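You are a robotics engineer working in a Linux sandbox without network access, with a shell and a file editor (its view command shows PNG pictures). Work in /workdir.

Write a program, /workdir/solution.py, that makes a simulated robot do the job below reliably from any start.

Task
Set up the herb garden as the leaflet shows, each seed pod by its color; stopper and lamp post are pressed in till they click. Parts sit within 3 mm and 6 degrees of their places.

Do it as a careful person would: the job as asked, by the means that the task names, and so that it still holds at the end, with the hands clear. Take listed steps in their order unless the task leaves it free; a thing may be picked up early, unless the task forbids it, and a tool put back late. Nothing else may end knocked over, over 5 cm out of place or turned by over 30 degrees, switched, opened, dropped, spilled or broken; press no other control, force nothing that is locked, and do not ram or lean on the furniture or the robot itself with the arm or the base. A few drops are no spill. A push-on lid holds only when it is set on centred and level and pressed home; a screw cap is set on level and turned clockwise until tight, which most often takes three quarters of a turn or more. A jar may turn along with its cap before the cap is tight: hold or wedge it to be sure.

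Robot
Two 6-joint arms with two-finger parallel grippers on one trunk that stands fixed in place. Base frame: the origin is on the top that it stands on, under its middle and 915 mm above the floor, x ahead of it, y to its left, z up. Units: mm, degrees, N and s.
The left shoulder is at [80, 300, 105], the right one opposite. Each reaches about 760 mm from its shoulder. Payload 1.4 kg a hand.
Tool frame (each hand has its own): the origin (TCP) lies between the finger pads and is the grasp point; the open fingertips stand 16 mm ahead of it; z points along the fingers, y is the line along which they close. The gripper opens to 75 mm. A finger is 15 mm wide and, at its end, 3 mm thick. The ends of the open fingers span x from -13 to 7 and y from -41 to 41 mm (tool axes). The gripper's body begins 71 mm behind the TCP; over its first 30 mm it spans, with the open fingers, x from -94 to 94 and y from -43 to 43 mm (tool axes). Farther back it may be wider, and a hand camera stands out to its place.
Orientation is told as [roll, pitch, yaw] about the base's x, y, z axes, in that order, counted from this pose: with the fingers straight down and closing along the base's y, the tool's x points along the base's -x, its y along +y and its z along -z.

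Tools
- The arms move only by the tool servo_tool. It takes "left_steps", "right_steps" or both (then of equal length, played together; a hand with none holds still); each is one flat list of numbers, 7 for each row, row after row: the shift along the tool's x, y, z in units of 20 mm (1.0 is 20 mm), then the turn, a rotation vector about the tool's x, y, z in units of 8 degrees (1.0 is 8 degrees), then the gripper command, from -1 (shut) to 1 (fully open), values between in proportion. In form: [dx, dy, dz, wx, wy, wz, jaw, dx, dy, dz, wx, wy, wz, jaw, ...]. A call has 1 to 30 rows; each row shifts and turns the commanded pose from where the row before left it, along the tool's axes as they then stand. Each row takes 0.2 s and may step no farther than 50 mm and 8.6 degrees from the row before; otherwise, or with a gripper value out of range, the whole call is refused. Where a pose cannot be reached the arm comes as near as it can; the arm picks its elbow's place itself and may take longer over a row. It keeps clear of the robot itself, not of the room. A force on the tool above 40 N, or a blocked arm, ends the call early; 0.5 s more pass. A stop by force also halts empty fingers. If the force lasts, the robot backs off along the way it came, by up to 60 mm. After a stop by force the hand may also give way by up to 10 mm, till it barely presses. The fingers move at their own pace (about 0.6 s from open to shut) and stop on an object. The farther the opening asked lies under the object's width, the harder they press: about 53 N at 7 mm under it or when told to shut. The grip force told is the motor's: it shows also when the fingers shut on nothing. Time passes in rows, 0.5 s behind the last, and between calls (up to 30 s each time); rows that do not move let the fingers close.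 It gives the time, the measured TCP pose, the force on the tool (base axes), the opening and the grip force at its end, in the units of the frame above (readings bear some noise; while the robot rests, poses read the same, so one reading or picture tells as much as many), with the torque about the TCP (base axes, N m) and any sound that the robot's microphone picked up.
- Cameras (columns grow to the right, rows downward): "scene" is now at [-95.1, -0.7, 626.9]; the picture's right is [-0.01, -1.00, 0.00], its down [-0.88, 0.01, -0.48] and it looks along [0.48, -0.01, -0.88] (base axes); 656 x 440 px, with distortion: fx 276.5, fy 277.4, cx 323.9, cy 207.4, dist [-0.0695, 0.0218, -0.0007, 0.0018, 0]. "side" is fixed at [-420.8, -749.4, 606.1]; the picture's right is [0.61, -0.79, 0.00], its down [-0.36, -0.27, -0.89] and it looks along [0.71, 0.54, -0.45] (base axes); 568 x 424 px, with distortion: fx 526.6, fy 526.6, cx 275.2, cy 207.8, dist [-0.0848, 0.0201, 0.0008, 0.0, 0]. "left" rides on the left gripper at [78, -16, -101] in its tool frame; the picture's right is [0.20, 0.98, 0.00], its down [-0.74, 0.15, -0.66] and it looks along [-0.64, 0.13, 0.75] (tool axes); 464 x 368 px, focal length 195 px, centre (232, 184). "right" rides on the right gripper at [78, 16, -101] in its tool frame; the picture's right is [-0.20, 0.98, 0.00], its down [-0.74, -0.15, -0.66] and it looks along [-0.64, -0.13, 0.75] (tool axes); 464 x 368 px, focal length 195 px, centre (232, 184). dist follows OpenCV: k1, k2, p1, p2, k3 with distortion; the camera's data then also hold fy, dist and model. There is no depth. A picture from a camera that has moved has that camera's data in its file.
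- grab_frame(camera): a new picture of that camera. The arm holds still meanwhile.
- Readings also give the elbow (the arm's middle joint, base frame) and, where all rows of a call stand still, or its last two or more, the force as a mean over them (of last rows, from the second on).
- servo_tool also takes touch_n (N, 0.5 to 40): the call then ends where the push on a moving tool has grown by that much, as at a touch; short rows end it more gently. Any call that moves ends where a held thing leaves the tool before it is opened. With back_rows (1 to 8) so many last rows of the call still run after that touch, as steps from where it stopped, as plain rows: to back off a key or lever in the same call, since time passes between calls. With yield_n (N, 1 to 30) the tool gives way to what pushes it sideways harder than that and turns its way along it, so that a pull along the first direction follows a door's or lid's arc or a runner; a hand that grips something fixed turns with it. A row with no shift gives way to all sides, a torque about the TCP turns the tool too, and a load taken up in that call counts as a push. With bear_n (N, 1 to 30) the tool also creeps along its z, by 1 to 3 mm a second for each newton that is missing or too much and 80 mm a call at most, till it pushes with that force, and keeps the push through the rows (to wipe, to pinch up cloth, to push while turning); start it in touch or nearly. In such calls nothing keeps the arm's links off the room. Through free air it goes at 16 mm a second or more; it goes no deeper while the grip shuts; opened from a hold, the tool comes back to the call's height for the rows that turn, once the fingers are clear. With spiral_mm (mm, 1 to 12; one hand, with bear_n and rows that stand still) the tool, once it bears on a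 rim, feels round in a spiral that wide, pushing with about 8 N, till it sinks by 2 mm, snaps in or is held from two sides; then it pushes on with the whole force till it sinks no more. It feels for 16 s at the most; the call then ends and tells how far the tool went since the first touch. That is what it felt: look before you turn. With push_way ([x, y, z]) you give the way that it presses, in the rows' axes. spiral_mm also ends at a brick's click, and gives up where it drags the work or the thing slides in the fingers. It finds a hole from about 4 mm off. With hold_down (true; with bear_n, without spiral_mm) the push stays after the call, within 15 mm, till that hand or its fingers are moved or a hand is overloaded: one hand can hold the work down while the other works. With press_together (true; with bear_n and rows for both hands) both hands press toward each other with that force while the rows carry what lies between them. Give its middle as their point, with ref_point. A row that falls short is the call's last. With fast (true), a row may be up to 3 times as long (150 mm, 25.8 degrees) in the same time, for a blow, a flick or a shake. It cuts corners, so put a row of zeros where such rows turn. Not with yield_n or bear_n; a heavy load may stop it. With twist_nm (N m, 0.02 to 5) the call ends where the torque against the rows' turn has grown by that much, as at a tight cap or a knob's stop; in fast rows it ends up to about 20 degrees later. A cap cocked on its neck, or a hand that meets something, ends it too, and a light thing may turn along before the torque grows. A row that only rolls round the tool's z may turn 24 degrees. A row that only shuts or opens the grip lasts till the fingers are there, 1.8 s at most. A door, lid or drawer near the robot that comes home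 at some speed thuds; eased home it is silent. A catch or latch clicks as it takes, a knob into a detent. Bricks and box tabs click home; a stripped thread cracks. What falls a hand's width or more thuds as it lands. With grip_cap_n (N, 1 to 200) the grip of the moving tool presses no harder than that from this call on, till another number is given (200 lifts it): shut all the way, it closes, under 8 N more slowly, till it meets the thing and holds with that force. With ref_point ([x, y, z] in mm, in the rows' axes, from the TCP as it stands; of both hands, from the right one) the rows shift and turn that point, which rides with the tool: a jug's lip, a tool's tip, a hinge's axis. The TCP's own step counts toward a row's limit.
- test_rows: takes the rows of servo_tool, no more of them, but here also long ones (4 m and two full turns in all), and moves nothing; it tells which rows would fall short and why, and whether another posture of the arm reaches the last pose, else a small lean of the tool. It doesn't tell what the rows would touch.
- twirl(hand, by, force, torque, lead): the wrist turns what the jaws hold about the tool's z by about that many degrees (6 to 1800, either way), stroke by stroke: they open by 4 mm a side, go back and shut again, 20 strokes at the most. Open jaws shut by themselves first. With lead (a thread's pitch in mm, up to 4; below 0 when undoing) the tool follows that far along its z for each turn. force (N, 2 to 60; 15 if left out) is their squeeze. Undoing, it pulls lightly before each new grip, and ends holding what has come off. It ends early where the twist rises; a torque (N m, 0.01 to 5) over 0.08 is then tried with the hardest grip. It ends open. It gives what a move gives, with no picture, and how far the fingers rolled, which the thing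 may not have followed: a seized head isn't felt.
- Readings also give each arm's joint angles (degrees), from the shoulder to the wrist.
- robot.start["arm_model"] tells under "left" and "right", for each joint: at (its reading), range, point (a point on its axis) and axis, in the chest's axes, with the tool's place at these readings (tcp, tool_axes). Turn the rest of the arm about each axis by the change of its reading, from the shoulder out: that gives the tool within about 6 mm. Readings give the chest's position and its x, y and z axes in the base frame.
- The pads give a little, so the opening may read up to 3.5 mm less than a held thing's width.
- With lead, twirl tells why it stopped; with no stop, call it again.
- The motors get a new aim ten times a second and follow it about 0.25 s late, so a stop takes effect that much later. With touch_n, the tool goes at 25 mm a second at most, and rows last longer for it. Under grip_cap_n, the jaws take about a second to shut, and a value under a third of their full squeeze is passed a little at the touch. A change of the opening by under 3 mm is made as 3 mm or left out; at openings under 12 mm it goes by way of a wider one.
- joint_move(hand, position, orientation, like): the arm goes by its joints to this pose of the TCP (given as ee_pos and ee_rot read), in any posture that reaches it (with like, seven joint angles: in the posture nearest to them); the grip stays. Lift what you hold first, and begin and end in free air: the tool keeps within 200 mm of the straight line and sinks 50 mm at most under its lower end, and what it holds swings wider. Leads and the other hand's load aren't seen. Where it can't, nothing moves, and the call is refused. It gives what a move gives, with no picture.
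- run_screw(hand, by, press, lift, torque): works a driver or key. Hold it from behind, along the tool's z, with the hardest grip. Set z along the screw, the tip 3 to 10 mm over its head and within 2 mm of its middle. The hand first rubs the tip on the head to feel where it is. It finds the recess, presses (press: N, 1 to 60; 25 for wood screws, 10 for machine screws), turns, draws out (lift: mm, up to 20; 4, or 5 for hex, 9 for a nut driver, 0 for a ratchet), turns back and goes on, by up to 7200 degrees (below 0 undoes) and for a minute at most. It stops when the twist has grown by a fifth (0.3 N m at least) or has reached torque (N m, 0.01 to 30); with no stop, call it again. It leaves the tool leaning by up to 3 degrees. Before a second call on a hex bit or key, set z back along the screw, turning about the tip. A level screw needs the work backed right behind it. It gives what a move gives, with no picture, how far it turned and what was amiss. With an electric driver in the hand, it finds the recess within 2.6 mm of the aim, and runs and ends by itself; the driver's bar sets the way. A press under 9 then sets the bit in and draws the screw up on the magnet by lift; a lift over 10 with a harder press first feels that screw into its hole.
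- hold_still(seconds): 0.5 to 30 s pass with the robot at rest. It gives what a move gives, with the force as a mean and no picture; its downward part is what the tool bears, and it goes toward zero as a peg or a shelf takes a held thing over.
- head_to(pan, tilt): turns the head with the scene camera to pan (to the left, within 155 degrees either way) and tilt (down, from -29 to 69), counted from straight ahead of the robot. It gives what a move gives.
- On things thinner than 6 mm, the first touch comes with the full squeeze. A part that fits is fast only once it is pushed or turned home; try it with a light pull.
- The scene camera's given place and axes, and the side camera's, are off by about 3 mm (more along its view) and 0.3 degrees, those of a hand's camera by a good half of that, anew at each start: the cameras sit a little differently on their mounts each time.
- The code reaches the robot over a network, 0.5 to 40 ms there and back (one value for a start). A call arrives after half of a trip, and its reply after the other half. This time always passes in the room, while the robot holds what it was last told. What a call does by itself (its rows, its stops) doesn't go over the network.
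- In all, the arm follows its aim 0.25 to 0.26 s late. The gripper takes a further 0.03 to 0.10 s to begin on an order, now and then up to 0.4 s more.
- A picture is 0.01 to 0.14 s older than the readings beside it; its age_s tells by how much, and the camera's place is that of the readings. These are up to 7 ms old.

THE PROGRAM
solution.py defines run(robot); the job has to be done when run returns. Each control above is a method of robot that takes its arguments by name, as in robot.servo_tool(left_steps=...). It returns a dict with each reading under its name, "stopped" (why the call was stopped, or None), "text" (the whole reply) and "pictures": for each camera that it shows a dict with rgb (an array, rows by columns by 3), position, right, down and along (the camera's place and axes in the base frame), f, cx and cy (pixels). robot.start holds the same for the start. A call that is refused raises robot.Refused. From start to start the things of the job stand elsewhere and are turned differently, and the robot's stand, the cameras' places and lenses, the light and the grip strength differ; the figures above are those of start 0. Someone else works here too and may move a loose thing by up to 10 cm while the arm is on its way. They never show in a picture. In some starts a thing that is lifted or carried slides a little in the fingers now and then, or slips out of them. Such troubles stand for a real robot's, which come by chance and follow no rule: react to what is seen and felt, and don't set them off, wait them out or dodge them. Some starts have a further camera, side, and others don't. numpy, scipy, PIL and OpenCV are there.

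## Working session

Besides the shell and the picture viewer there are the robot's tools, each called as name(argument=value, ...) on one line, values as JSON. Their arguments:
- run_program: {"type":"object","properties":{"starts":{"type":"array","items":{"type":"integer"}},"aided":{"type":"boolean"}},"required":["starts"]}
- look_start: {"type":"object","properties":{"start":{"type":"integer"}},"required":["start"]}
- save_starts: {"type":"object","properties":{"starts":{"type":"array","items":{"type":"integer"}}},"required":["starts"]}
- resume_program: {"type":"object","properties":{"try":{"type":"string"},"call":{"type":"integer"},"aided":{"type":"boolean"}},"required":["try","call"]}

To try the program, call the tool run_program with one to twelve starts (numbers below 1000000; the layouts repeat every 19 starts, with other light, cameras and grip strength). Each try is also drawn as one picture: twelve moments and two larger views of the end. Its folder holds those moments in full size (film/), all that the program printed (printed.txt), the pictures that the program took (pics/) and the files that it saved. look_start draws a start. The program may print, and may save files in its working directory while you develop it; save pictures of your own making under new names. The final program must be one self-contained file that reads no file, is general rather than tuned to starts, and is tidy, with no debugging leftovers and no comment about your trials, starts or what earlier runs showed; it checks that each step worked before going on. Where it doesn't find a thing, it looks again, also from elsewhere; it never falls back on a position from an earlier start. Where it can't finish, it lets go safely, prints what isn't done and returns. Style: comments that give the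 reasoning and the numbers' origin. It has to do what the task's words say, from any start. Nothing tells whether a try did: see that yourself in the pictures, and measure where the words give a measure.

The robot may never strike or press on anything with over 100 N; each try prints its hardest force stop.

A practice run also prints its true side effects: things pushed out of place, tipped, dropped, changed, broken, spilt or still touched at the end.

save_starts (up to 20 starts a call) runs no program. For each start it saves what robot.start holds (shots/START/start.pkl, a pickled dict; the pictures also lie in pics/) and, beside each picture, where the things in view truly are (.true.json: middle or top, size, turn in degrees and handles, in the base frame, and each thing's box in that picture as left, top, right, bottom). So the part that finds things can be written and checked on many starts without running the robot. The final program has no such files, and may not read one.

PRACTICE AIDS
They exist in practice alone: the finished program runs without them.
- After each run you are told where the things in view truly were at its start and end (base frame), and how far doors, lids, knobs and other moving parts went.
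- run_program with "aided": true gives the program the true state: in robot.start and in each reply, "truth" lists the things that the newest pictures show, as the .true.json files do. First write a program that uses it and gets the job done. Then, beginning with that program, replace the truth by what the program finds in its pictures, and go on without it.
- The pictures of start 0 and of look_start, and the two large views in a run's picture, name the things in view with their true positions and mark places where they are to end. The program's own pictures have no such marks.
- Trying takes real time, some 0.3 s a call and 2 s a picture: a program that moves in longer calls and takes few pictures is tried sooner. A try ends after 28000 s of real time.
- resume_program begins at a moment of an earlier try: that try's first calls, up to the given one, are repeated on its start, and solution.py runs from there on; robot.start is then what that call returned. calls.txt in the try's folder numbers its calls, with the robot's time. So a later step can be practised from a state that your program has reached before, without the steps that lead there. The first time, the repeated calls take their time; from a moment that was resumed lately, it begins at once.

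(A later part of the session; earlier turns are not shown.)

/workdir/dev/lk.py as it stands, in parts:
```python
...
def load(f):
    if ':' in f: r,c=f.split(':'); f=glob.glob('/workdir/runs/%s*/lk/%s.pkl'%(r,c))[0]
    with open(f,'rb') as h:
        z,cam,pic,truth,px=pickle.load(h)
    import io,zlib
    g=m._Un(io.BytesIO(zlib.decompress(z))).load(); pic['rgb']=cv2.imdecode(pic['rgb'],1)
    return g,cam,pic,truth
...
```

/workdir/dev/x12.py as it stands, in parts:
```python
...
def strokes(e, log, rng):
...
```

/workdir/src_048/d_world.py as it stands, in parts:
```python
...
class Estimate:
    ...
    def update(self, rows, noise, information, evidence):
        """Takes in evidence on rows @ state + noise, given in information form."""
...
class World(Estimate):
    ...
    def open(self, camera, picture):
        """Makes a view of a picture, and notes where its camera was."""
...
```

```bash
cd /workdir && cat src/b_shapes.py
```

```text
# -------------------------------------------------------------------- shapes

class Block:
    """An upright block with rounded corners, or a hole of that shape.

    half: half its size along x and y. edges: which outlines show in pictures, of
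    t(op), b(ottom) and s(ides); a capital adds those within the silhouette. taper: how
    much narrower its foot is. solid: whether it hides things and is an obstacle. tone:
    its colour. shade: 1 if it is always lighter than what lies beside it, -1 if darker.
    """

    def __init__(self, half, heights, middle=(0, 0), radius=0, bevel=0, taper=0, edges='tbs',
                 hole=False, solid=True, tone=None, shade=0):
        self.half, self.middle = np.array(half, float), np.array([*middle, 0.])
        self.bottom, self.top = heights
        self.radius, self.bevel, self.taper, self.edges = radius, bevel, taper, edges
        self.hole, self.solid, self.tone, self.shade = hole, solid and not hole, tone, shade
        self.core = np.array([*self.half - radius, 0])
        self.slope = taper / (self.top - self.bottom)
        self.spacing = np.clip(self.half.sum() / 14, 2, 8)  # some 50 points round a block
        # Points and outward normals round the block: a side and a corner at a time.
        points, normals = [], []
        for quarter, corner in enumerate(self.core * [(1, 1, 0), (-1, 1, 0), (-1, -1, 0), (1, -1, 0)]):
            out, along = flat(yaw=90 * quarter)[:3, :2].T
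            for share in self.shares(2 * abs(self.core @ along)):
                points.append(corner + radius * out - along * share * 2 * abs(self.core @ along))
                normals.append(out)
            for share in self.shares(radius * np.pi / 2):
                normals.append(flat(yaw=90 * (quarter + share))[:3, 0])
                points.append(corner + radius * normals[-1])
        self.rim, self.normals = np.array(points) + self.middle, np.array(normals)
        self.corners = self.middle + list(itertools.product(*zip(-self.half, self.half), heights))
        # Bounding planes (normal, offset), to tell what the block hides.
        around = np.array([flat(yaw=yaw)[:3, 0] for yaw in np.arange(0, 360, 22.5 if radius > 4 else 90)])
        offsets = around @ self.middle + abs(around) @ self.core + radius - self.slope * self.top
        self.planes = np.vstack([np.c_[around - self.slope * UP, offsets],
                                 [*UP, self.top], [*-UP, -self.bottom]])

    def shares(self, span):
        """Evenly spread places along an edge of this length, from 0 to 1."""
        count = int(span / self.spacing + .5)
        return (np.arange(count) + .5) / max(count, 1)

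    def outline(self, eye):
        """Points of the edges that face an eye: place, direction, outward normal, shade."""
        found = [(np.zeros((0, 3)),) * 3 + (np.zeros(0),)]
        side = unit(self.normals - self.slope * UP) * (-1 if self.hole else 1)
        along = np.cross(UP, self.normals)
        for key, height, cap, inset in (('t', self.top, UP, 0), ('b', self.bottom, -UP, self.taper)):
            if key in self.edges.lower():
                points = self.rim - inset * self.normals + height * UP
                sight = unit(eye - points)
                cap_shows, side_shows = sight @ cap > 0, (sight * side).sum(1) > 0
                crease = cap_shows & side_shows
                out = unit(np.cross(along, sight))
                out *= np.sign((out * (cap + side)).sum(1))[:, None]
                # A bevel draws the outline in from the sharp corner.
                points = points + self.bevel * (np.where(crease[:, None], unit(cap + side), out) - cap - side)
                keep = cap_shows | side_shows if key.upper() in self.edges else cap_shows != side_shows
                found.append((points[keep], along[keep], out[keep], np.where(crease, 0, self.shade)[keep]))
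        shares = self.shares(self.top - self.bottom)[:, None] if 's' in self.edges.lower() else []
        for hand in (1, -1) if len(shares) else ():
            # The upright line at which the line of sight grazes the block.
            head = self.middle + self.top * UP
            out = unit(np.cross(UP, eye - head)) * hand
            for _ in range(3):
                corner = head + np.sign(out) * self.core
                sight = (eye - corner) * [1, 1, 0]
                cosine = (self.radius + self.slope * (eye - corner)[2]) / max(length(sight), 1e-6)
                out = unit(cosine * unit(sight) + hand * np.sqrt(max(0, 1 - cosine ** 2)) * np.cross(UP, unit(sight)))
            if abs(cosine) < 1:
                down = (self.bottom - self.top) * UP - self.taper * out
                found.append((corner + self.radius * out + shares * down, unit(down) + 0 * shares,
                              out + 0 * shares, np.full(len(shares), self.shade)))
        beside = (eye - self.middle) * [1, 1, 0]
        # The nearest upright edge shows where both of its sides are well in view.
        if 'S' in self.edges and (abs(beside[:2]) > self.half + .2 * length(beside)).all():
            corner = self.middle + np.sign(beside) * (self.core + .7 * self.radius) + self.top * UP
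            found.append((corner + shares * (self.bottom - self.top) * UP, UP + 0 * shares,
                          unit(np.cross(UP, beside)) + 0 * shares, np.zeros(len(shares))))
        return [np.concatenate(column) for column in zip(*found)]

    def moved(self, shift):
        """A shifted copy."""
        return Block(self.half, (self.bottom + shift[2], self.top + shift[2]), (self.middle + shift)[:2], self.radius,
                     self.bevel, self.taper, self.edges, self.hole, self.solid, self.tone, self.shade)

    def holds(self, other):
        """Whether another block's middle lies within this one."""
        return self.distance(other.middle + UP * (other.bottom + other.top) / 2) < 0

    def distance(self, points):
        """How far points lie outside the block (below zero: inside)."""
        past = abs(points - self.middle) - self.core
        aside = length(np.maximum(past[..., :2], 0)) + np.minimum(past[..., :2].max(-1), 0) - self.radius
        above = np.maximum(points[..., 2] - self.top, self.bottom - points[..., 2])
        return np.hypot(np.maximum(aside, 0), np.maximum(above, 0)) + np.minimum(np.maximum(aside, above), 0)


def disc(radius, heights, middle=(0, 0), **look):
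    """A round block."""
    return Block((radius, radius), heights, middle, radius, **look)


def behind(planes, eye, points, depth):
    """Which points an eye sees only through more than this depth of a convex body."""
    rays = points - eye
    rate = rays @ planes[:, :3].T
    cross = (planes[:, 3] - planes[:, :3] @ eye) / np.where(abs(rate) < 1e-9, 1e-9, rate)
    enter = np.where(rate < 0, cross, 0).max(1).clip(0)
    leave = np.where(rate >= 0, cross, 1).min(1).clip(max=1)
    return (leave - enter) * length(rays) > depth


BACK = 440  # the leaflet and the kitchen's other things stand behind this x

# The kit's sizes were measured by fitting these outlines to close-up pictures from
# many sides. Each is given in its own thing's frame; the leaflet gives each pod's hole.
TRAY_TOP = 9  # of the mat and the board that the parts are laid out on
TANK_FLOOR, TANK_TOP, DECK_TOP, POST_TOP = 8, 76, 5, 190
CRADLE_X, SOCKET_X, SLEEVE_X = 30, 82.3, 104.8  # the tank's seats for pump and post, the hood's for the post
POD_RING, POD_FLOOR, POD_TOP = 33.2, 40, 47  # a pod hangs by its ring, and the dome stands on its floor
POD_HOLES = {'green': (-30, 70), 'red': (-30, 0), 'yellow': (-30, -70),
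             'purple': (26, 45), 'blue': (26, -45)}
STOPPER_HOLE, DIPSTICK_HOLE = (44, 88), (44, -88)
STANDS = {'dipstick': (78, 40), 'post': (78.2, 110.2)}  # sleeves on the mat that hold these upright

SHAPES = {
    'tank': [  # outside and inside of the tub, the cradle and the socket; then the four walls
        Block((69.5, 115), (0, TANK_TOP), radius=4, bevel=1, edges='ts', solid=False, tone='white'),
        Block((66.6, 112.1), (TANK_FLOOR, TANK_TOP), bevel=1, edges='t', hole=True),
        Block((19.8, 24), (TANK_FLOOR, 13.2), (CRADLE_X, 0), edges='tb', solid=False, shade=-1),
        Block((16.7, 20.9), (TANK_FLOOR, 13.2), (CRADLE_X, 0), edges='tb', hole=True),
        Block((11.8, 17.1), (0, 75.4), (SOCKET_X, 0), edges='ts', solid=False),
        Block((7.5, 12.5), (20, 75.4), (SOCKET_X, 0), edges='T', hole=True, shade=1),
        *(Block((1.5, 115), (0, TANK_TOP), (x, 0), edges='') for x in (68, -68)),
        *(Block((69.5, 1.5), (0, TANK_TOP), (0, y), edges='') for y in (113.5, -113.5))],
    'mat': [
        Block((110, 140), (0, 8.3), radius=15, edges='tb', solid=False, tone='mat'),
        disc(10.9, (TRAY_TOP, 27.2), STANDS['dipstick']),
        Block((12.5, 17.4), (TRAY_TOP, 33.5), STANDS['post'])],
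    'board': [Block((135, 150), (0, 7.2), radius=15, edges='tb', solid=False, tone='wood')],
    'pump': [
        Block((16.7, 19.7), (0, 33.6), radius=2.6, bevel=2.6, tone='black', shade=-1),
        disc(5, (33.6, 46), bevel=1.8, tone='blue')],
    'deck': [  # the plate, its holes and its handle
        Block((65, 110), (0, DECK_TOP), edges='tb', tone='slate'),
        *(disc(15.3, (0, DECK_TOP), place, edges='Tb', hole=True, tone='slate') for place in POD_HOLES.values()),
        disc(10.7, (0, DECK_TOP), STOPPER_HOLE, edges='tb', hole=True),
        disc(5.3, (0, DECK_TOP), DIPSTICK_HOLE, edges='tb', hole=True),
        Block((24.1, 4.4), (DECK_TOP, 23), (25.7, 0), radius=1.5, bevel=1.5, edges='ts')],
    'dipstick': [
        disc(8, (50, 66), bevel=1, tone='orange'),
        disc(4.3, (0, 50), bevel=1.5, edges='bs', tone='white')],
    'stopper': [
        disc(13, (6.3, 10), bevel=.3, edges='tb', tone='teal'),
        disc(7.9, (10, 23), bevel=1, edges='ts'),
        disc(8.9, (0, 6.3), bevel=1, edges='bs')],
    'post': [Block((7, 12), (0, POST_TOP), radius=1, bevel=1, edges='tbS')],
    'hood': [  # the lamp, its arm and the sleeve
        Block((37.6, 100), (0, 11), (37.6, 0), radius=20, bevel=1.6, edges='tb', tone='white'),
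        Block((40.5, 15), (11, 26.3), (52.2, 0), radius=1.5, bevel=1.5, edges='ts'),
        Block((12, 17.3), (0, 34), (SLEEVE_X, 0))],
    'dome': [
        disc(14.95, (0, 28.1), bevel=10, edges='t', tone='glass'),
        disc(14.95, (0, 18), edges='bs', tone='glass')],
    **{colour + ' pod': [
        disc(19.1, (POD_RING, 46.6), bevel=.3, tone=colour),
        disc(15.4, (POD_FLOOR, 44.8), edges='T', hole=True),
        disc(14.1, (0, POD_RING), bevel=.5, taper=2, edges='bs', tone='black', shade=-1)]
       for colour in POD_HOLES}}


def hand_hulls(opening, side):
    """Corners of the two fingers, the gripper's body and its camera, in the tool frame.

    The finger's wedge was measured in pictures of one hand taken by the other.
    """
    finger = np.array([(7, 0, 16), (-3, 0, 16), (7, 3, 16), (-3, 3, 16), (7, 0, -70), (7, 26, -62),
                       (7, 26, -70), (-98, 0, -47), (-98, 0, -65), (-98, 26, -55)]) + (0, opening / 2, 0)
    body = np.array(list(itertools.product((-98, 7), (-48, 48), (-62, -170))))
    camera = np.array(list(itertools.product((7, 100), (-25, 25), (-88, -125))))
    return [finger, finger * (1, -1, 1), body, camera + (0, -16 if side == 'left' else 16, 0)]
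```

```bash
cd /workdir && cat > dev/t93.py <<'E'
import json,glob,sys,pickle,numpy as np,collections
wrap=lambda a:(a+180)%360-180
NAME = {'green': 'basil', 'red': 'chili', 'yellow': 'dill', 'purple': 'thyme', 'blue': 'mint'}
rows=[]
for f in sorted(glob.glob('runs/050_start*/strokes.txt')):
    d=f.rsplit('/',1)[0]; ns=sorted(int(x.split('/')[-1][:-4]) for x in glob.glob(d+'/lk/*.pkl'))
    for l in open(f):
        r=json.loads(l); n=r['n']; p=ns[ns.index(n)-1]
        T=[pickle.load(open('%s/lk/%d.pkl'%(d,k),'rb'))[3] for k in (p,n)]
        P=[{t['name'].split()[0]:t for t in x if 'seed' in t['name'] and t['centre'][1]>-200} for x in T]
        deck=[t for t in T[0] if 'deck' in t['name']]
        if not deck: continue
        own=NAME[r['pod']]
        D=min((t for t in T[0] if 'dome' in t['name']),key=lambda t:np.hypot(*(np.array(t['centre'][:2])-P[0][own]['centre'][:2])))
        r.update(f=d[-3:],podyaw=wrap(P[0][own]['yaw']-deck[0]['yaw']),d0=(np.array(D['centre'])-P[0][own]['centre']).tolist(),domeyaw=D['yaw'],allyaw={k:wrap(v['yaw']-deck[0]['yaw']) for k,v in P[0].items()},
           ch={k:wrap(P[1][k]['yaw']-P[0][k]['yaw']) for k in P[0] if k in P[1]}, tilts={k:v['tilt'] for k,v in P[0].items()})
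        rows.append(r)
pickle.dump(rows,open('dev/t93.pkl','wb'))
j=lambda r:r['others']>12
def table(name,key):
    print('--',name)
    c=collections.defaultdict(list)
    for r in rows: c[key(r)].append(r)
    print('  '.join('%s: %d/%d'%(k,sum(map(j,c[k])),len(c[k])) for k in sorted(c)))
table('podyaw',lambda r:int(round(r['podyaw']/5)*5))
table('podyaw mod30',lambda r:int(r['podyaw']%30//3*3))
table('podyaw mod22.5',lambda r:int(r['podyaw']%22.5//3*3))
table('podyaw mod45',lambda r:int(r['podyaw']%45//5*5))
table('off',lambda r:round(np.hypot(*r['off'][:2])*2)/2)
table('low',lambda r:round(r['low'][2]))
table('lowxy',lambda r:round(np.hypot(*r['low'][:2])*2)/2)
table('d0',lambda r:round(np.hypot(*r['d0'][:2])))
table('d',lambda r:round(np.hypot(*r['d'][:2])))
table('d0z',lambda r:round(r['d0'][2]))
table('dz',lambda r:round(r['d'][2]))
for f in sorted({r['f'] for r in rows}):
    for pod in ('purple','red'):
        R=[r for r in rows if r['f']==f and r['pod']==pod]
        if R: print(f,pod,len(R),sum(map(j,R)),'mean d',np.mean([r['d'] for r in R],0).round(1),'own mean',np.mean([abs(r['own']) for r in R]).round(1), ''.join('J' if j(r) else 'o' if abs(r['own'])>2 else '.' for r in R))
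for r in rows:
    if j(r): print(r['f'],r['pod'],r['podyaw'],r['ch'])
E
python dev/t93.py
```

```text
-- podyaw
-25: 1/3  -20: 0/13  -15: 1/20  -10: 4/104  -5: 0/62  0: 3/91  5: 4/50  10: 2/109  15: 5/74  20: 2/105  25: 3/37  30: 0/20  35: 0/5  40: 0/3  45: 1/4  55: 0/1  65: 0/1  70: 1/7  100: 1/1  125: 0/1  130: 0/1  140: 0/2  145: 0/2  150: 0/9
-- podyaw mod30
0: 3/80  3: 1/28  6: 4/82  9: 3/71  12: 3/54  15: 5/57  18: 3/126  21: 4/137  24: 2/38  27: 0/52
-- podyaw mod22.5
0: 7/110  3: 2/42  6: 4/96  9: 4/106  12: 5/129  15: 3/93  18: 0/97  21: 3/52
-- podyaw mod45
0: 5/81  5: 5/103  10: 3/92  15: 3/96  20: 5/87  25: 2/31  30: 3/68  35: 2/118  40: 0/49
-- off
0.0: 1/40  0.5: 8/294  1.0: 12/299  1.5: 5/74  2.0: 0/9  2.5: 0/2  3.0: 2/5  3.5: 0/2
-- low
-1: 0/10  0: 3/74  1: 9/122  2: 5/221  3: 4/136  4: 3/100  5: 2/34  6: 2/22  7: 0/4  8: 0/1  10: 0/1
-- lowxy
0.0: 1/70  0.5: 20/341  1.0: 7/232  1.5: 0/61  2.0: 0/19  2.5: 0/1  3.0: 0/1
-- d0
0: 4/138  1: 15/435  2: 5/98  3: 3/34  4: 1/13  5: 0/6  6: 0/1
-- d
0: 4/135  1: 11/439  2: 4/99  3: 4/32  4: 4/13  5: 1/5  6: 0/1  7: 0/1
-- d0z
35: 0/1  36: 0/3  37: 0/1  38: 0/2  39: 0/6  40: 0/12  41: 0/34  42: 2/95  43: 9/177  44: 7/181  45: 6/110  46: 3/49  47: 0/21  48: 0/18  49: 1/7  50: 0/2  51: 0/3  52: 0/2  53: 0/1
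-- dz
35: 0/1  36: 0/3  37: 0/1  38: 0/2  39: 0/5  40: 1/14  41: 1/34  42: 2/96  43: 7/180  44: 9/181  45: 3/105  46: 1/49  47: 1/22  48: 2/17  49: 1/6  50: 0/2  51: 0/3  52: 0/2  53: 0/1  56: 0/1
300 purple 53 1 mean d [ 0.   0.3 43.8] own mean 1.3 ...oo..J...o...o....................ooo.......oo..o.o
300 red 6 0 mean d [ 0.3 -0.5 43.5] own mean 0.2 ......
301 purple 67 9 mean d [-0.2 -0.1 43.8] own mean 2.6 .o..o.J.o.o........o.......J.J.oJJ.....o.JJJ..Joo.o.....o.ooo..o.o.
302 purple 35 2 mean d [-0.4 -1.  44.8] own mean 1.8 ..o....o......o...J..Jo.oo.....oo..
302 red 22 0 mean d [-0.4 -1.  43.3] own mean 1.1 ................o....o
303 purple 63 4 mean d [-0.3 -0.6 42.6] own mean 3.4 J..ooo..o..oo.........o..o....ooJ.o..ooo....o.JJ.o..........o..
304 purple 12 1 mean d [-0.3 -0.1 42.5] own mean 2.2 ..o.J......o
304 red 45 1 mean d [ 0.2  0.  43.4] own mean 1.0 oo..............Jo..................o.o.o....
305 purple 24 0 mean d [-0.3 -0.2 44. ] own mean 2.7 .o.......o...oo...o.oooo
305 red 34 1 mean d [-0.2 -1.2 43.4] own mean 2.3 .....oJoo.o...oo..oo...o.....o...o
306 purple 66 0 mean d [ 0.2  0.1 43.5] own mean 0.9 ......o.o....o......oo..........................o..............oo.
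307 purple 14 0 mean d [ 0.6  0.9 43.5] own mean 2.3 o...oo....ooo.
307 red 47 0 mean d [ 0.1 -0.1 43.3] own mean 1.4 o..........o...oo.......oo....oo.......o.......
308 purple 42 5 mean d [-0.   0.  45.2] own mean 2.1 ........o..o..o.......o.ooJJJo.........J.J
308 red 15 0 mean d [-0.3 -0.8 42. ] own mean 0.7 ........o......
309 purple 46 0 mean d [ 0.3  0.2 45.2] own mean 2.6 ooo...o..oo.ooo..o..........oo...o.....o...oo.
309 red 14 1 mean d [ 1.4  1.7 48.1] own mean 1.4 .oo..oJ.......
310 purple 60 2 mean d [-0.1 -0.2 44.2] own mean 2.9 ....o.o...o..J..o.o...ooo...o.o.o.oo.....oooo..o.oooJ.....oo
311 purple 34 0 mean d [ 0.3  0.2 43.2] own mean 1.9 .o..o..o.o...o...oo..............o
311 red 26 1 mean d [-0.2 -0.5 42.5] own mean 1.8 o.........oo..o.......J..o
300 purple 2.0 {'basil': 9.0, 'chili': -19.0, 'thyme': 2.0, 'mint': 23.0}
301 purple 14.0 {'basil': -44.0, 'chili': 23.0, 'thyme': 6.0, 'mint': 0.0}
301 purple 23.0 {'basil': -26.0, 'chili': -1.0, 'thyme': 2.0, 'mint': -42.0}
301 purple 26.0 {'basil': 1.0, 'chili': 1.0, 'thyme': -5.0, 'mint': -12.0}
301 purple 25.0 {'basil': -21.0, 'chili': 10.0, 'thyme': -23.0, 'mint': -26.0}
301 purple 2.0 {'basil': 11.0, 'chili': -68.0, 'thyme': 13.0, 'mint': -3.0}
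301 purple 6.0 {'basil': 2.0, 'chili': 15.0, 'thyme': 9.0, 'mint': -36.0}
301 purple 14.0 {'basil': 15.0, 'chili': -9.0, 'thyme': 7.0, 'mint': -9.0}
301 purple 21.0 {'basil': 10.0, 'chili': -19.0, 'thyme': -6.0, 'mint': -2.0}
301 purple 16.0 {'basil': -2.0, 'chili': 13.0, 'thyme': 2.0, 'mint': 1.0}
302 purple 7.0 {'basil': 7.0, 'chili': -11.0, 'thyme': 8.0, 'mint': 3.0}
302 purple 17.0 {'basil': 9.0, 'chili': -1.0, 'thyme': -4.0, 'mint': 3.0}
303 purple 0.0 {'basil': 3.0, 'chili': 7.0, 'thyme': 13.0, 'mint': 5.0}
303 purple 45.0 {'basil': 28.0, 'chili': 10.0, 'thyme': -5.0, 'mint': 8.0}
303 purple 69.0 {'basil': 37.0, 'chili': -34.0, 'thyme': 29.0, 'mint': -1.0}
303 purple 99.0 {'basil': -30.0, 'chili': -1.0, 'thyme': 28.0, 'mint': 3.0}
304 purple 9.0 {'basil': 16.0, 'chili': -1.0, 'thyme': -2.0, 'mint': -1.0}
304 red 3.0 {'basil': 49.0, 'chili': 13.0, 'thyme': 0.0, 'mint': 3.0}
305 red -12.0 {'basil': -23.0, 'chili': 3.0, 'thyme': 3.0, 'mint': 6.0}
308 purple -12.0 {'basil': -10.0, 'chili': 9.0, 'thyme': 3.0, 'mint': 1.0}
308 purple -9.0 {'basil': -18.0, 'chili': 0.0, 'thyme': -6.0, 'mint': 20.0}
308 purple -15.0 {'basil': -6.0, 'chili': 18.0, 'thyme': 7.0, 'mint': 3.0}
308 purple -10.0 {'basil': 13.0, 'chili': -22.0, 'thyme': -14.0, 'mint': 18.0}
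308 purple -23.0 {'basil': 8.0, 'chili': 5.0, 'thyme': -2.0, 'mint': 121.0}
309 red 7.0 {'basil': -10.0, 'chili': 2.0, 'thyme': -3.0, 'mint': -6.0}
310 purple 15.0 {'basil': -1.0, 'chili': -11.0, 'thyme': -2.0, 'mint': 24.0}
310 purple 12.0 {'basil': 11.0, 'chili': 2.0, 'thyme': -5.0, 'mint': -13.0}
311 red 21.0 {'basil': 8.0, 'chili': -8.0, 'thyme': -2.0, 'mint': 8.0}
```

```bash
cd /workdir && cat dev/t89.py && python dev/t89.py 043 047 048 2>&1 | tail -50
```

```text
# outcome of every dome release in aided runs
import glob,re,sys,numpy as np,pickle
for run in sys.argv[1:]:
    n=0;bad=[]
    for d in sorted(glob.glob('/workdir/runs/%s*'%run)):
        L=open(d+'/out.txt').read().split('\n'); cur='';last=None;look=None
        for l in L:
            s=l.split()
            if l.startswith('=='): cur=l
            if 'dome' not in cur or not s: continue
            if s[0] in('hangs','IN','seated','eased'): last=l.strip().split('TRUE')[0]
            if s[0]=='look': look=int(s[1])
            if 'slipped' in l and last: bad.append((d[-8:],cur[8:11],'slipped',last)); last=None
            if s[0] in('polled','released','UNSEEN') and last:
                n+=1; m=re.search(r'z(\d+) t(\d+)',l)
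                if not m or int(m[2])>6 or int(m[1])!=76: bad.append((d[-8:],cur[8:11],look,m and m.groups(),last))
                last=None
    print(run,n,len(bad)); [print('    ',*b) for b in bad]
043 60 0
047 0 0
048 54 4
     start226 pur 363 ('73', '172') IN [-0.8  0.4 -0.7  0.1  0.2 -0. ] [4.8 7.3 2.3]
     start226 pur 421 ('73', '171') IN [ 1.4  0.9  1.7 -0.  -0.2 -0. ] [4.8 7.6 3.1]
     start226 pur 472 ('76', '180') IN [ 2.   0.  -0.3  0.  -0.4  0. ] [-2.4 -3.6 -0. ]
     start226 pur 524 ('73', '172') IN [ 1.4 -0.   1.7 -0.  -0.2 -0. ] [3.3 5.2 1.9]
```

```bash
cd /workdir && cat src/f_gardener.py
```

```text
# --------------------------------------------------------- seeing and moving

HEAD_TILT = 52  # shows the counter from the arms' feet to the leaflet
AHEAD = np.array([300., 0, 0])  # the middle of what both arms reach, where a search for the tank begins


def edge_points(corners, spacing=9):
    """Points along the edges of a convex hull."""
    faces = ConvexHull(corners).simplices
    pairs = {tuple(sorted(pair)) for face in faces for pair in itertools.combinations(face, 2)}
    return np.vstack([np.linspace(corners[a], corners[b], int(length(corners[a] - corners[b]) / spacing) + 2)
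                      for a, b in sorted(pairs)])


def gap(poses, points, hulls):
    """How far points that ride on each of these poses stay from convex hulls, less 15 mm for the arms' errors."""
    planes = [ConvexHull(hull).equations for hull in hulls]
    return np.min([(at(poses, points) @ sides[:, :3].T + sides[:, 3]).max(-1).min(-1) for sides in planes], 0) - 15


class Gardener:
    """The robot's eyes and hands, in terms of where things truly are."""

    def __init__(self, robot):
        self.robot = robot
        self.arms = {side: Arm(robot, side) for side in SIGN}
        for side, arm in self.arms.items():
            arm.partner = self.arms[OTHER[side]]
        self.world = World(robot.start, self.arms)
        self.done = set()  # the steps that are done

    def look(self, camera):
        """Takes a picture and learns from it."""
        view = self.world.open(camera, self.robot.grab_frame(camera=camera)['pictures'][camera])
        self.world.observe(view)
        return view

    def face(self, point):
        """Turns the head, which stands 150 mm behind the origin, toward a point on the counter."""
        pan = np.clip(np.degrees(np.arctan2(point[1], point[0] + 150)), -60, 60)
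        self.robot.head_to(pan=float(pan), tilt=HEAD_TILT)

    def spot(self, view, thing, centre, reach):
        """Searches a view for a thing that stands loose. Returns whether it is found."""
        world, before = self.world, self.world.save()
        pose, score = world.search(view, thing, np.array(centre, float), reach)
        note('   spot', thing.name, '%.2f' % score, six(pose) if pose is not None else None)
        if score > CLEAR:
            if thing.round:  # its turn does not show, but it is laid out square to its tray
                pose = flat(*pose[:3, 3], yaw_of(world['board' if pose[1, 3] < 0 else 'mat'].pose))
            world.put(thing, None, pose, spreads(4, .3, .1, 0 if thing.round else 4))
            if world.align(view, world.riders(thing)):
                return True
        world.restore(before)
        return False

    def survey(self):
        """Finds what can be seen from above, with the arms out of the way."""
        world = self.world
        for side, arm in self.arms.items():
            arm.sync()
            self.park(side)
        for side, tray in (('left', world['mat']), ('right', world['board'])):
            for pan in (24, 36, 12, 48):
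                self.robot.head_to(pan=pan * SIGN[side], tilt=HEAD_TILT)
                view = self.look('scene')
                if not world['tank'].located:
                    self.spot(view, world['tank'], AHEAD, 300)
                if self.spot(view, tray, AHEAD + (0, 380 * SIGN[side], 0), 300):
                    break
            else:
                raise Trouble('the %s cannot be found' % tray.name)
            names = [step.part for step in STEPS if step.side == side]
            for thing in sorted(world.things, key=lambda thing: -thing.radius):
                if thing.name in STANDS and thing.name in names:
                    play = spreads(.5, .3, .5, 0 if thing.round else 1)
                    world.put(thing, tray, flat(*STANDS[thing.name], TRAY_TOP), play)
                elif thing.name in names:
                    self.spot(view, thing, tray.place, 220)
        if not world['tank'].located:
            next(self.sightings('left', world['tank'], AHEAD))

    def sightings(self, side, thing, near):
        """Looks for a thing from one place after another, pausing whenever it seems found."""
        tank = thing.name == 'tank'
        for camera, reach in self.lookouts(side, near, tank):
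            thing.located = thing.located and tank  # the arms go on avoiding the tank's old place
            view = self.look(camera)
            if self.spot(view, thing, near, 150 if thing.located else reach):
                for twin in self.world.things:
                    if twin.name == thing.name and not twin.located:
                        self.spot(view, twin, near, reach)
                yield
        raise Trouble('the %s cannot be found' % thing.name)

    def lookouts(self, side, near, large):
        """Brings one camera after another to bear on a place. Gives each, and how far round to search.

        Someone may move a thing by 100 mm; what has fallen may lie farther off.
        """
        self.face(near)
        yield 'scene' if large else side, 130
        for arm in SIGN if large else [side]:
            self.park(arm)
        yield 'scene', 250
        side = OTHER[side] if self.held(side) else side
        for shift in ((0, 0, 0), (0, 90, 0), (0, -90, 0), (-90, 0, 0), (90, 0, 0)):
            self.watch(side, near * (1, 1, 0) + shift, 250, 60)
            yield side, 250

    def hand(self, side):
        """A hand's true pose."""
        self.world.follow_arms()
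        return self.world.hands[side].pose

    def held(self, side):
        return [thing for thing in self.world.known if thing.parent is self.world.hands[side]]

    def body(self, side, opening):
        """Points all over a hand and what it holds, in the tool frame."""
        points = [edge_points(hull) for hull in hand_hulls(opening, side)]
        for thing in self.held(side):
            points += [at(thing.local, block.rim[::2] + height * UP) for block in thing.blocks
                       for height in np.linspace(block.bottom, block.top, 2 + int((block.top - block.bottom) / 30))]
        return np.vstack(points)

    def bulk(self, side, joints):
        """Corners of the convex pieces of an arm at these joint angles, and of what it holds."""
        hand, hulls = self.world.hand_at(side, joints), self.world.robot_hulls(side, joints)
        return hulls + [at(hand @ thing.local, block.corners) for thing in self.held(side) for block in thing.blocks]

    def clearance(self, poses, points, apart=()):
        """How far points that ride on each of these poses stay from the things that stand around."""
        points = at(poses, points)
        room = points[..., 2].min(-1) - TRAY_TOP
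        for thing in self.world.known:
            if thing not in apart and thing.parent not in self.world.hands.values():
                local = at(inv(thing.pose), points)
                for block in thing.blocks:
                    if block.solid:
                        room = np.minimum(room, block.distance(local).min(-1))
        return room

    def line(self, side, start, end, step):
        """Joint angles that take a hand along a straight line, without its start."""
        way = six(inv(start) @ end)
        count = int(max(length(way[:3]) / step, length(way[3:]) / min(step, 4))) + 1
        poses = np.array([start @ nudge(way * (i + 1) / count) for i in range(count)])
        return self.world.joints_for(side, poses)[0]

    def glide(self, side, goals, step, push=None):
        """Moves a hand straight through some poses, by so many mm a row. Returns whether nothing stopped it."""
        poses = [self.hand(side), *goals]
        path = np.vstack([self.line(side, a, b, step) for a, b in zip(poses, poses[1:])])
        arrived = self.arms[side].follow(path, push)
        self.world.follow_arms()
        note('   glide', six(inv(goals[-1]) @ self.hand(side)), self.arms[side].force)
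        return arrived

    def travel(self, side, goal):
        """Takes a hand up, across and down to a pose, as low as leaves 18 mm for its sag and lag."""
        arm, start, plans = self.arms[side], self.hand(side), []
        points, hulls = self.body(side, arm.width)[::2], self.bulk(OTHER[side], arm.partner.joints)
        for height in (0, 120, 150, 180, 220, 260, 300, 340, 380):
            up = self.line(side, start, raised(start, max(height - start[2, 3], 0)), 15)
            above = raised(goal, max(height - goal[2, 3], 0))
            across = arm.sweep(up[-1], self.world.joints_for(side, above)[0])
            path = np.vstack([up, across, self.line(side, above, goal, 12)])
            # A load may slide down in the fingers. The way stays over the tank's height everywhere,
            # since someone may have moved the tank.
            poses = raised(self.world.hand_at(side, across), -10 * bool(arm.holding))
            rooms = np.array([self.clearance(poses, points).min(), at(poses, points)[..., 2].min() - TANK_TOP,
                              gap(self.world.hand_at(side, path), points, hulls).min()])
            plans.append((length((18 - rooms).clip(0)) + height / 200, path))
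            note('      way', height, rooms) if rooms.min() < 18 and height > 290 else 0
            if rooms.min() > 18:
                break
        arrived = arm.follow(min(plans, key=lambda plan: plan[0])[1])
        self.world.follow_arms()
        note('   travel', side, goal[:3, 3], 'cost %.1f of %d' % (min(plan[0] for plan in plans), len(plans)), six(inv(goal) @ self.hand(side)))
        if arm.astray:
            arm.sync()
        if not arrived:
            raise Trouble('the arm was stopped on its way')

    def strain(self, side, poses):
        """A cost for poses that an arm reaches badly: out of reach, near a joint's limit or near its own foot."""
        arm = self.arms[side]
        joints, miss = self.world.joints_for(side, poses)
        spare = np.minimum(*(abs(joints - limit) for limit in arm.limits)).min(-1)
        # By test_rows, the robot keeps the hand's camera 80 mm from the column under the shoulder.
        read, _, pivots = arm.forward(joints)
        camera = at(read, self.world.mounts[side][:3, 3]) - pivots[..., 1, :]
        crowding = (88 - np.hypot(length(camera[..., :2]), camera[..., 2].clip(0))).clip(0)
        return miss * 5 + (8 - spare).clip(0) + (joints[..., 5] / 50) ** 2 + crowding ** 2 / 4

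    def viewpoint(self, side, point, distance, dip, hulls):
        """A pose from which a hand's camera sees a point from about this far, looking down by dip.

        It is the best of some hundred drawn ones, in reach, in room and in view.
        """
        draw = functools.partial(self.world.random.uniform, size=400)
        out = point - self.arms[side].pivots[0]
        headings = np.degrees(np.arctan2(out[1], out[0])) + draw(-15, 50) * -SIGN[side]
        # The fingers hide what lies over 25 degrees from the tool's z, except to their sides.
        aside = draw(-.5, .5)
        sights = unit(np.c_[-draw(.1, .45) - 2 * (abs(aside) - .3).clip(0) * draw(0, 2), aside, 1 + 0 * aside])
        ranges = distance * draw(1, 2)
        targets = self.world.mounts[side][:3, 3] + sights * ranges[:, None]
        poses = np.array([hand_pose(point, heading, lean) @ frame(-target)
                          for heading, lean, target in zip(headings, draw(10, 55), targets)])
        points = self.body(side, self.arms[side].width)[::3]
        hulls = [*hulls, *self.bulk(OTHER[side], self.arms[side].partner.joints)]
        room = np.minimum(self.clearance(poses, points), gap(poses, points, hulls))
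        overreach = (at(poses, points)[..., 0].max(1) - BACK).clip(0)
        dips = np.degrees(np.arcsin((at(poses, self.world.mounts[side][:3, 3]) - point)[:, 2] / ranges))
        costs = self.strain(side, poses) + (30 - room).clip(0) + overreach + ranges / 20 + abs(dips - dip) / 3
        note('   watch cost %.1f room %.0f range %.0f' % (costs.min(), room[costs.argmin()], ranges[costs.argmin()]))
        return poses[costs.argmin()]

    def watch(self, side, point, distance, dip, hulls=()):
        """Takes an empty hand to a viewpoint, or to another one if it does not get there."""
        for _ in range(3):
            with contextlib.suppress(Trouble):
                return self.travel(side, self.viewpoint(side, point, distance, dip, hulls))
        raise Trouble('the %s hand gets to no viewpoint' % side)

    def around(self, side, bearing, radius):
        """A pose high over everything, at a bearing outward from an arm's shoulder."""
        turn = flat(*self.arms[side].pivots[0, :2], yaw=bearing * SIGN[side])
        return turn @ hand_pose((radius, 0, 300), 0, 40)

    def bearing(self, side):
        """How far outward an arm is swung from straight ahead."""
        out = self.hand(side)[:3, 3] - self.arms[side].pivots[0]
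        return np.degrees(np.arctan2(out[1], out[0])) * SIGN[side]

    def make_room(self, side):
        """Takes the other hand away from the tank, and brings this one forward if it is parked."""
        other = OTHER[side]
        rest = self.around(other, 0, 230)
        if self.bearing(other) < 60 and length((self.hand(other) - rest)[:3, 3]) > 40:
            self.travel(other, rest)
        if self.bearing(side) > 90:
            self.travel(side, self.around(side, 60, 260))

    def park(self, side):
        """Swings an arm out to its side, where it hides nothing from the head's camera."""
        arm = self.arms[side]
        if self.bearing(side) < 95:
            self.travel(side, self.around(side, max(self.bearing(side), 0), 300))
        stops = [arm.joints, *arm.solve(np.array([self.around(side, 105, 300), self.around(side, 105, 430)]))[0]]
        arm.follow(np.vstack([arm.sweep(a, b) for a, b in zip(stops, stops[1:])]))

    def retire(self, side):
        """Takes a hand clear of everything. What it still holds is first lowered till it touches, and let go."""
        arm = self.arms[side]
        try:
            if arm.holding:
                for _ in range(40):
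                    lowest = at(self.hand(side), self.body(side, arm.width))[:, 2].min()
                    goal = raised(self.hand(side), -10)
                    if lowest < TRAY_TOP or not self.glide(side, [goal], 2, 0):
                        break
                    if self.hand(side)[2, 3] > goal[2, 3] + 5:
                        break
                arm.grip(75)
                self.glide(side, [raised(self.hand(side), 60)], 4)
            self.park(side)
        except (Trouble, self.robot.Refused) as trouble:
            print('The %s hand stays where it is, as %s.' % (side, trouble))
```

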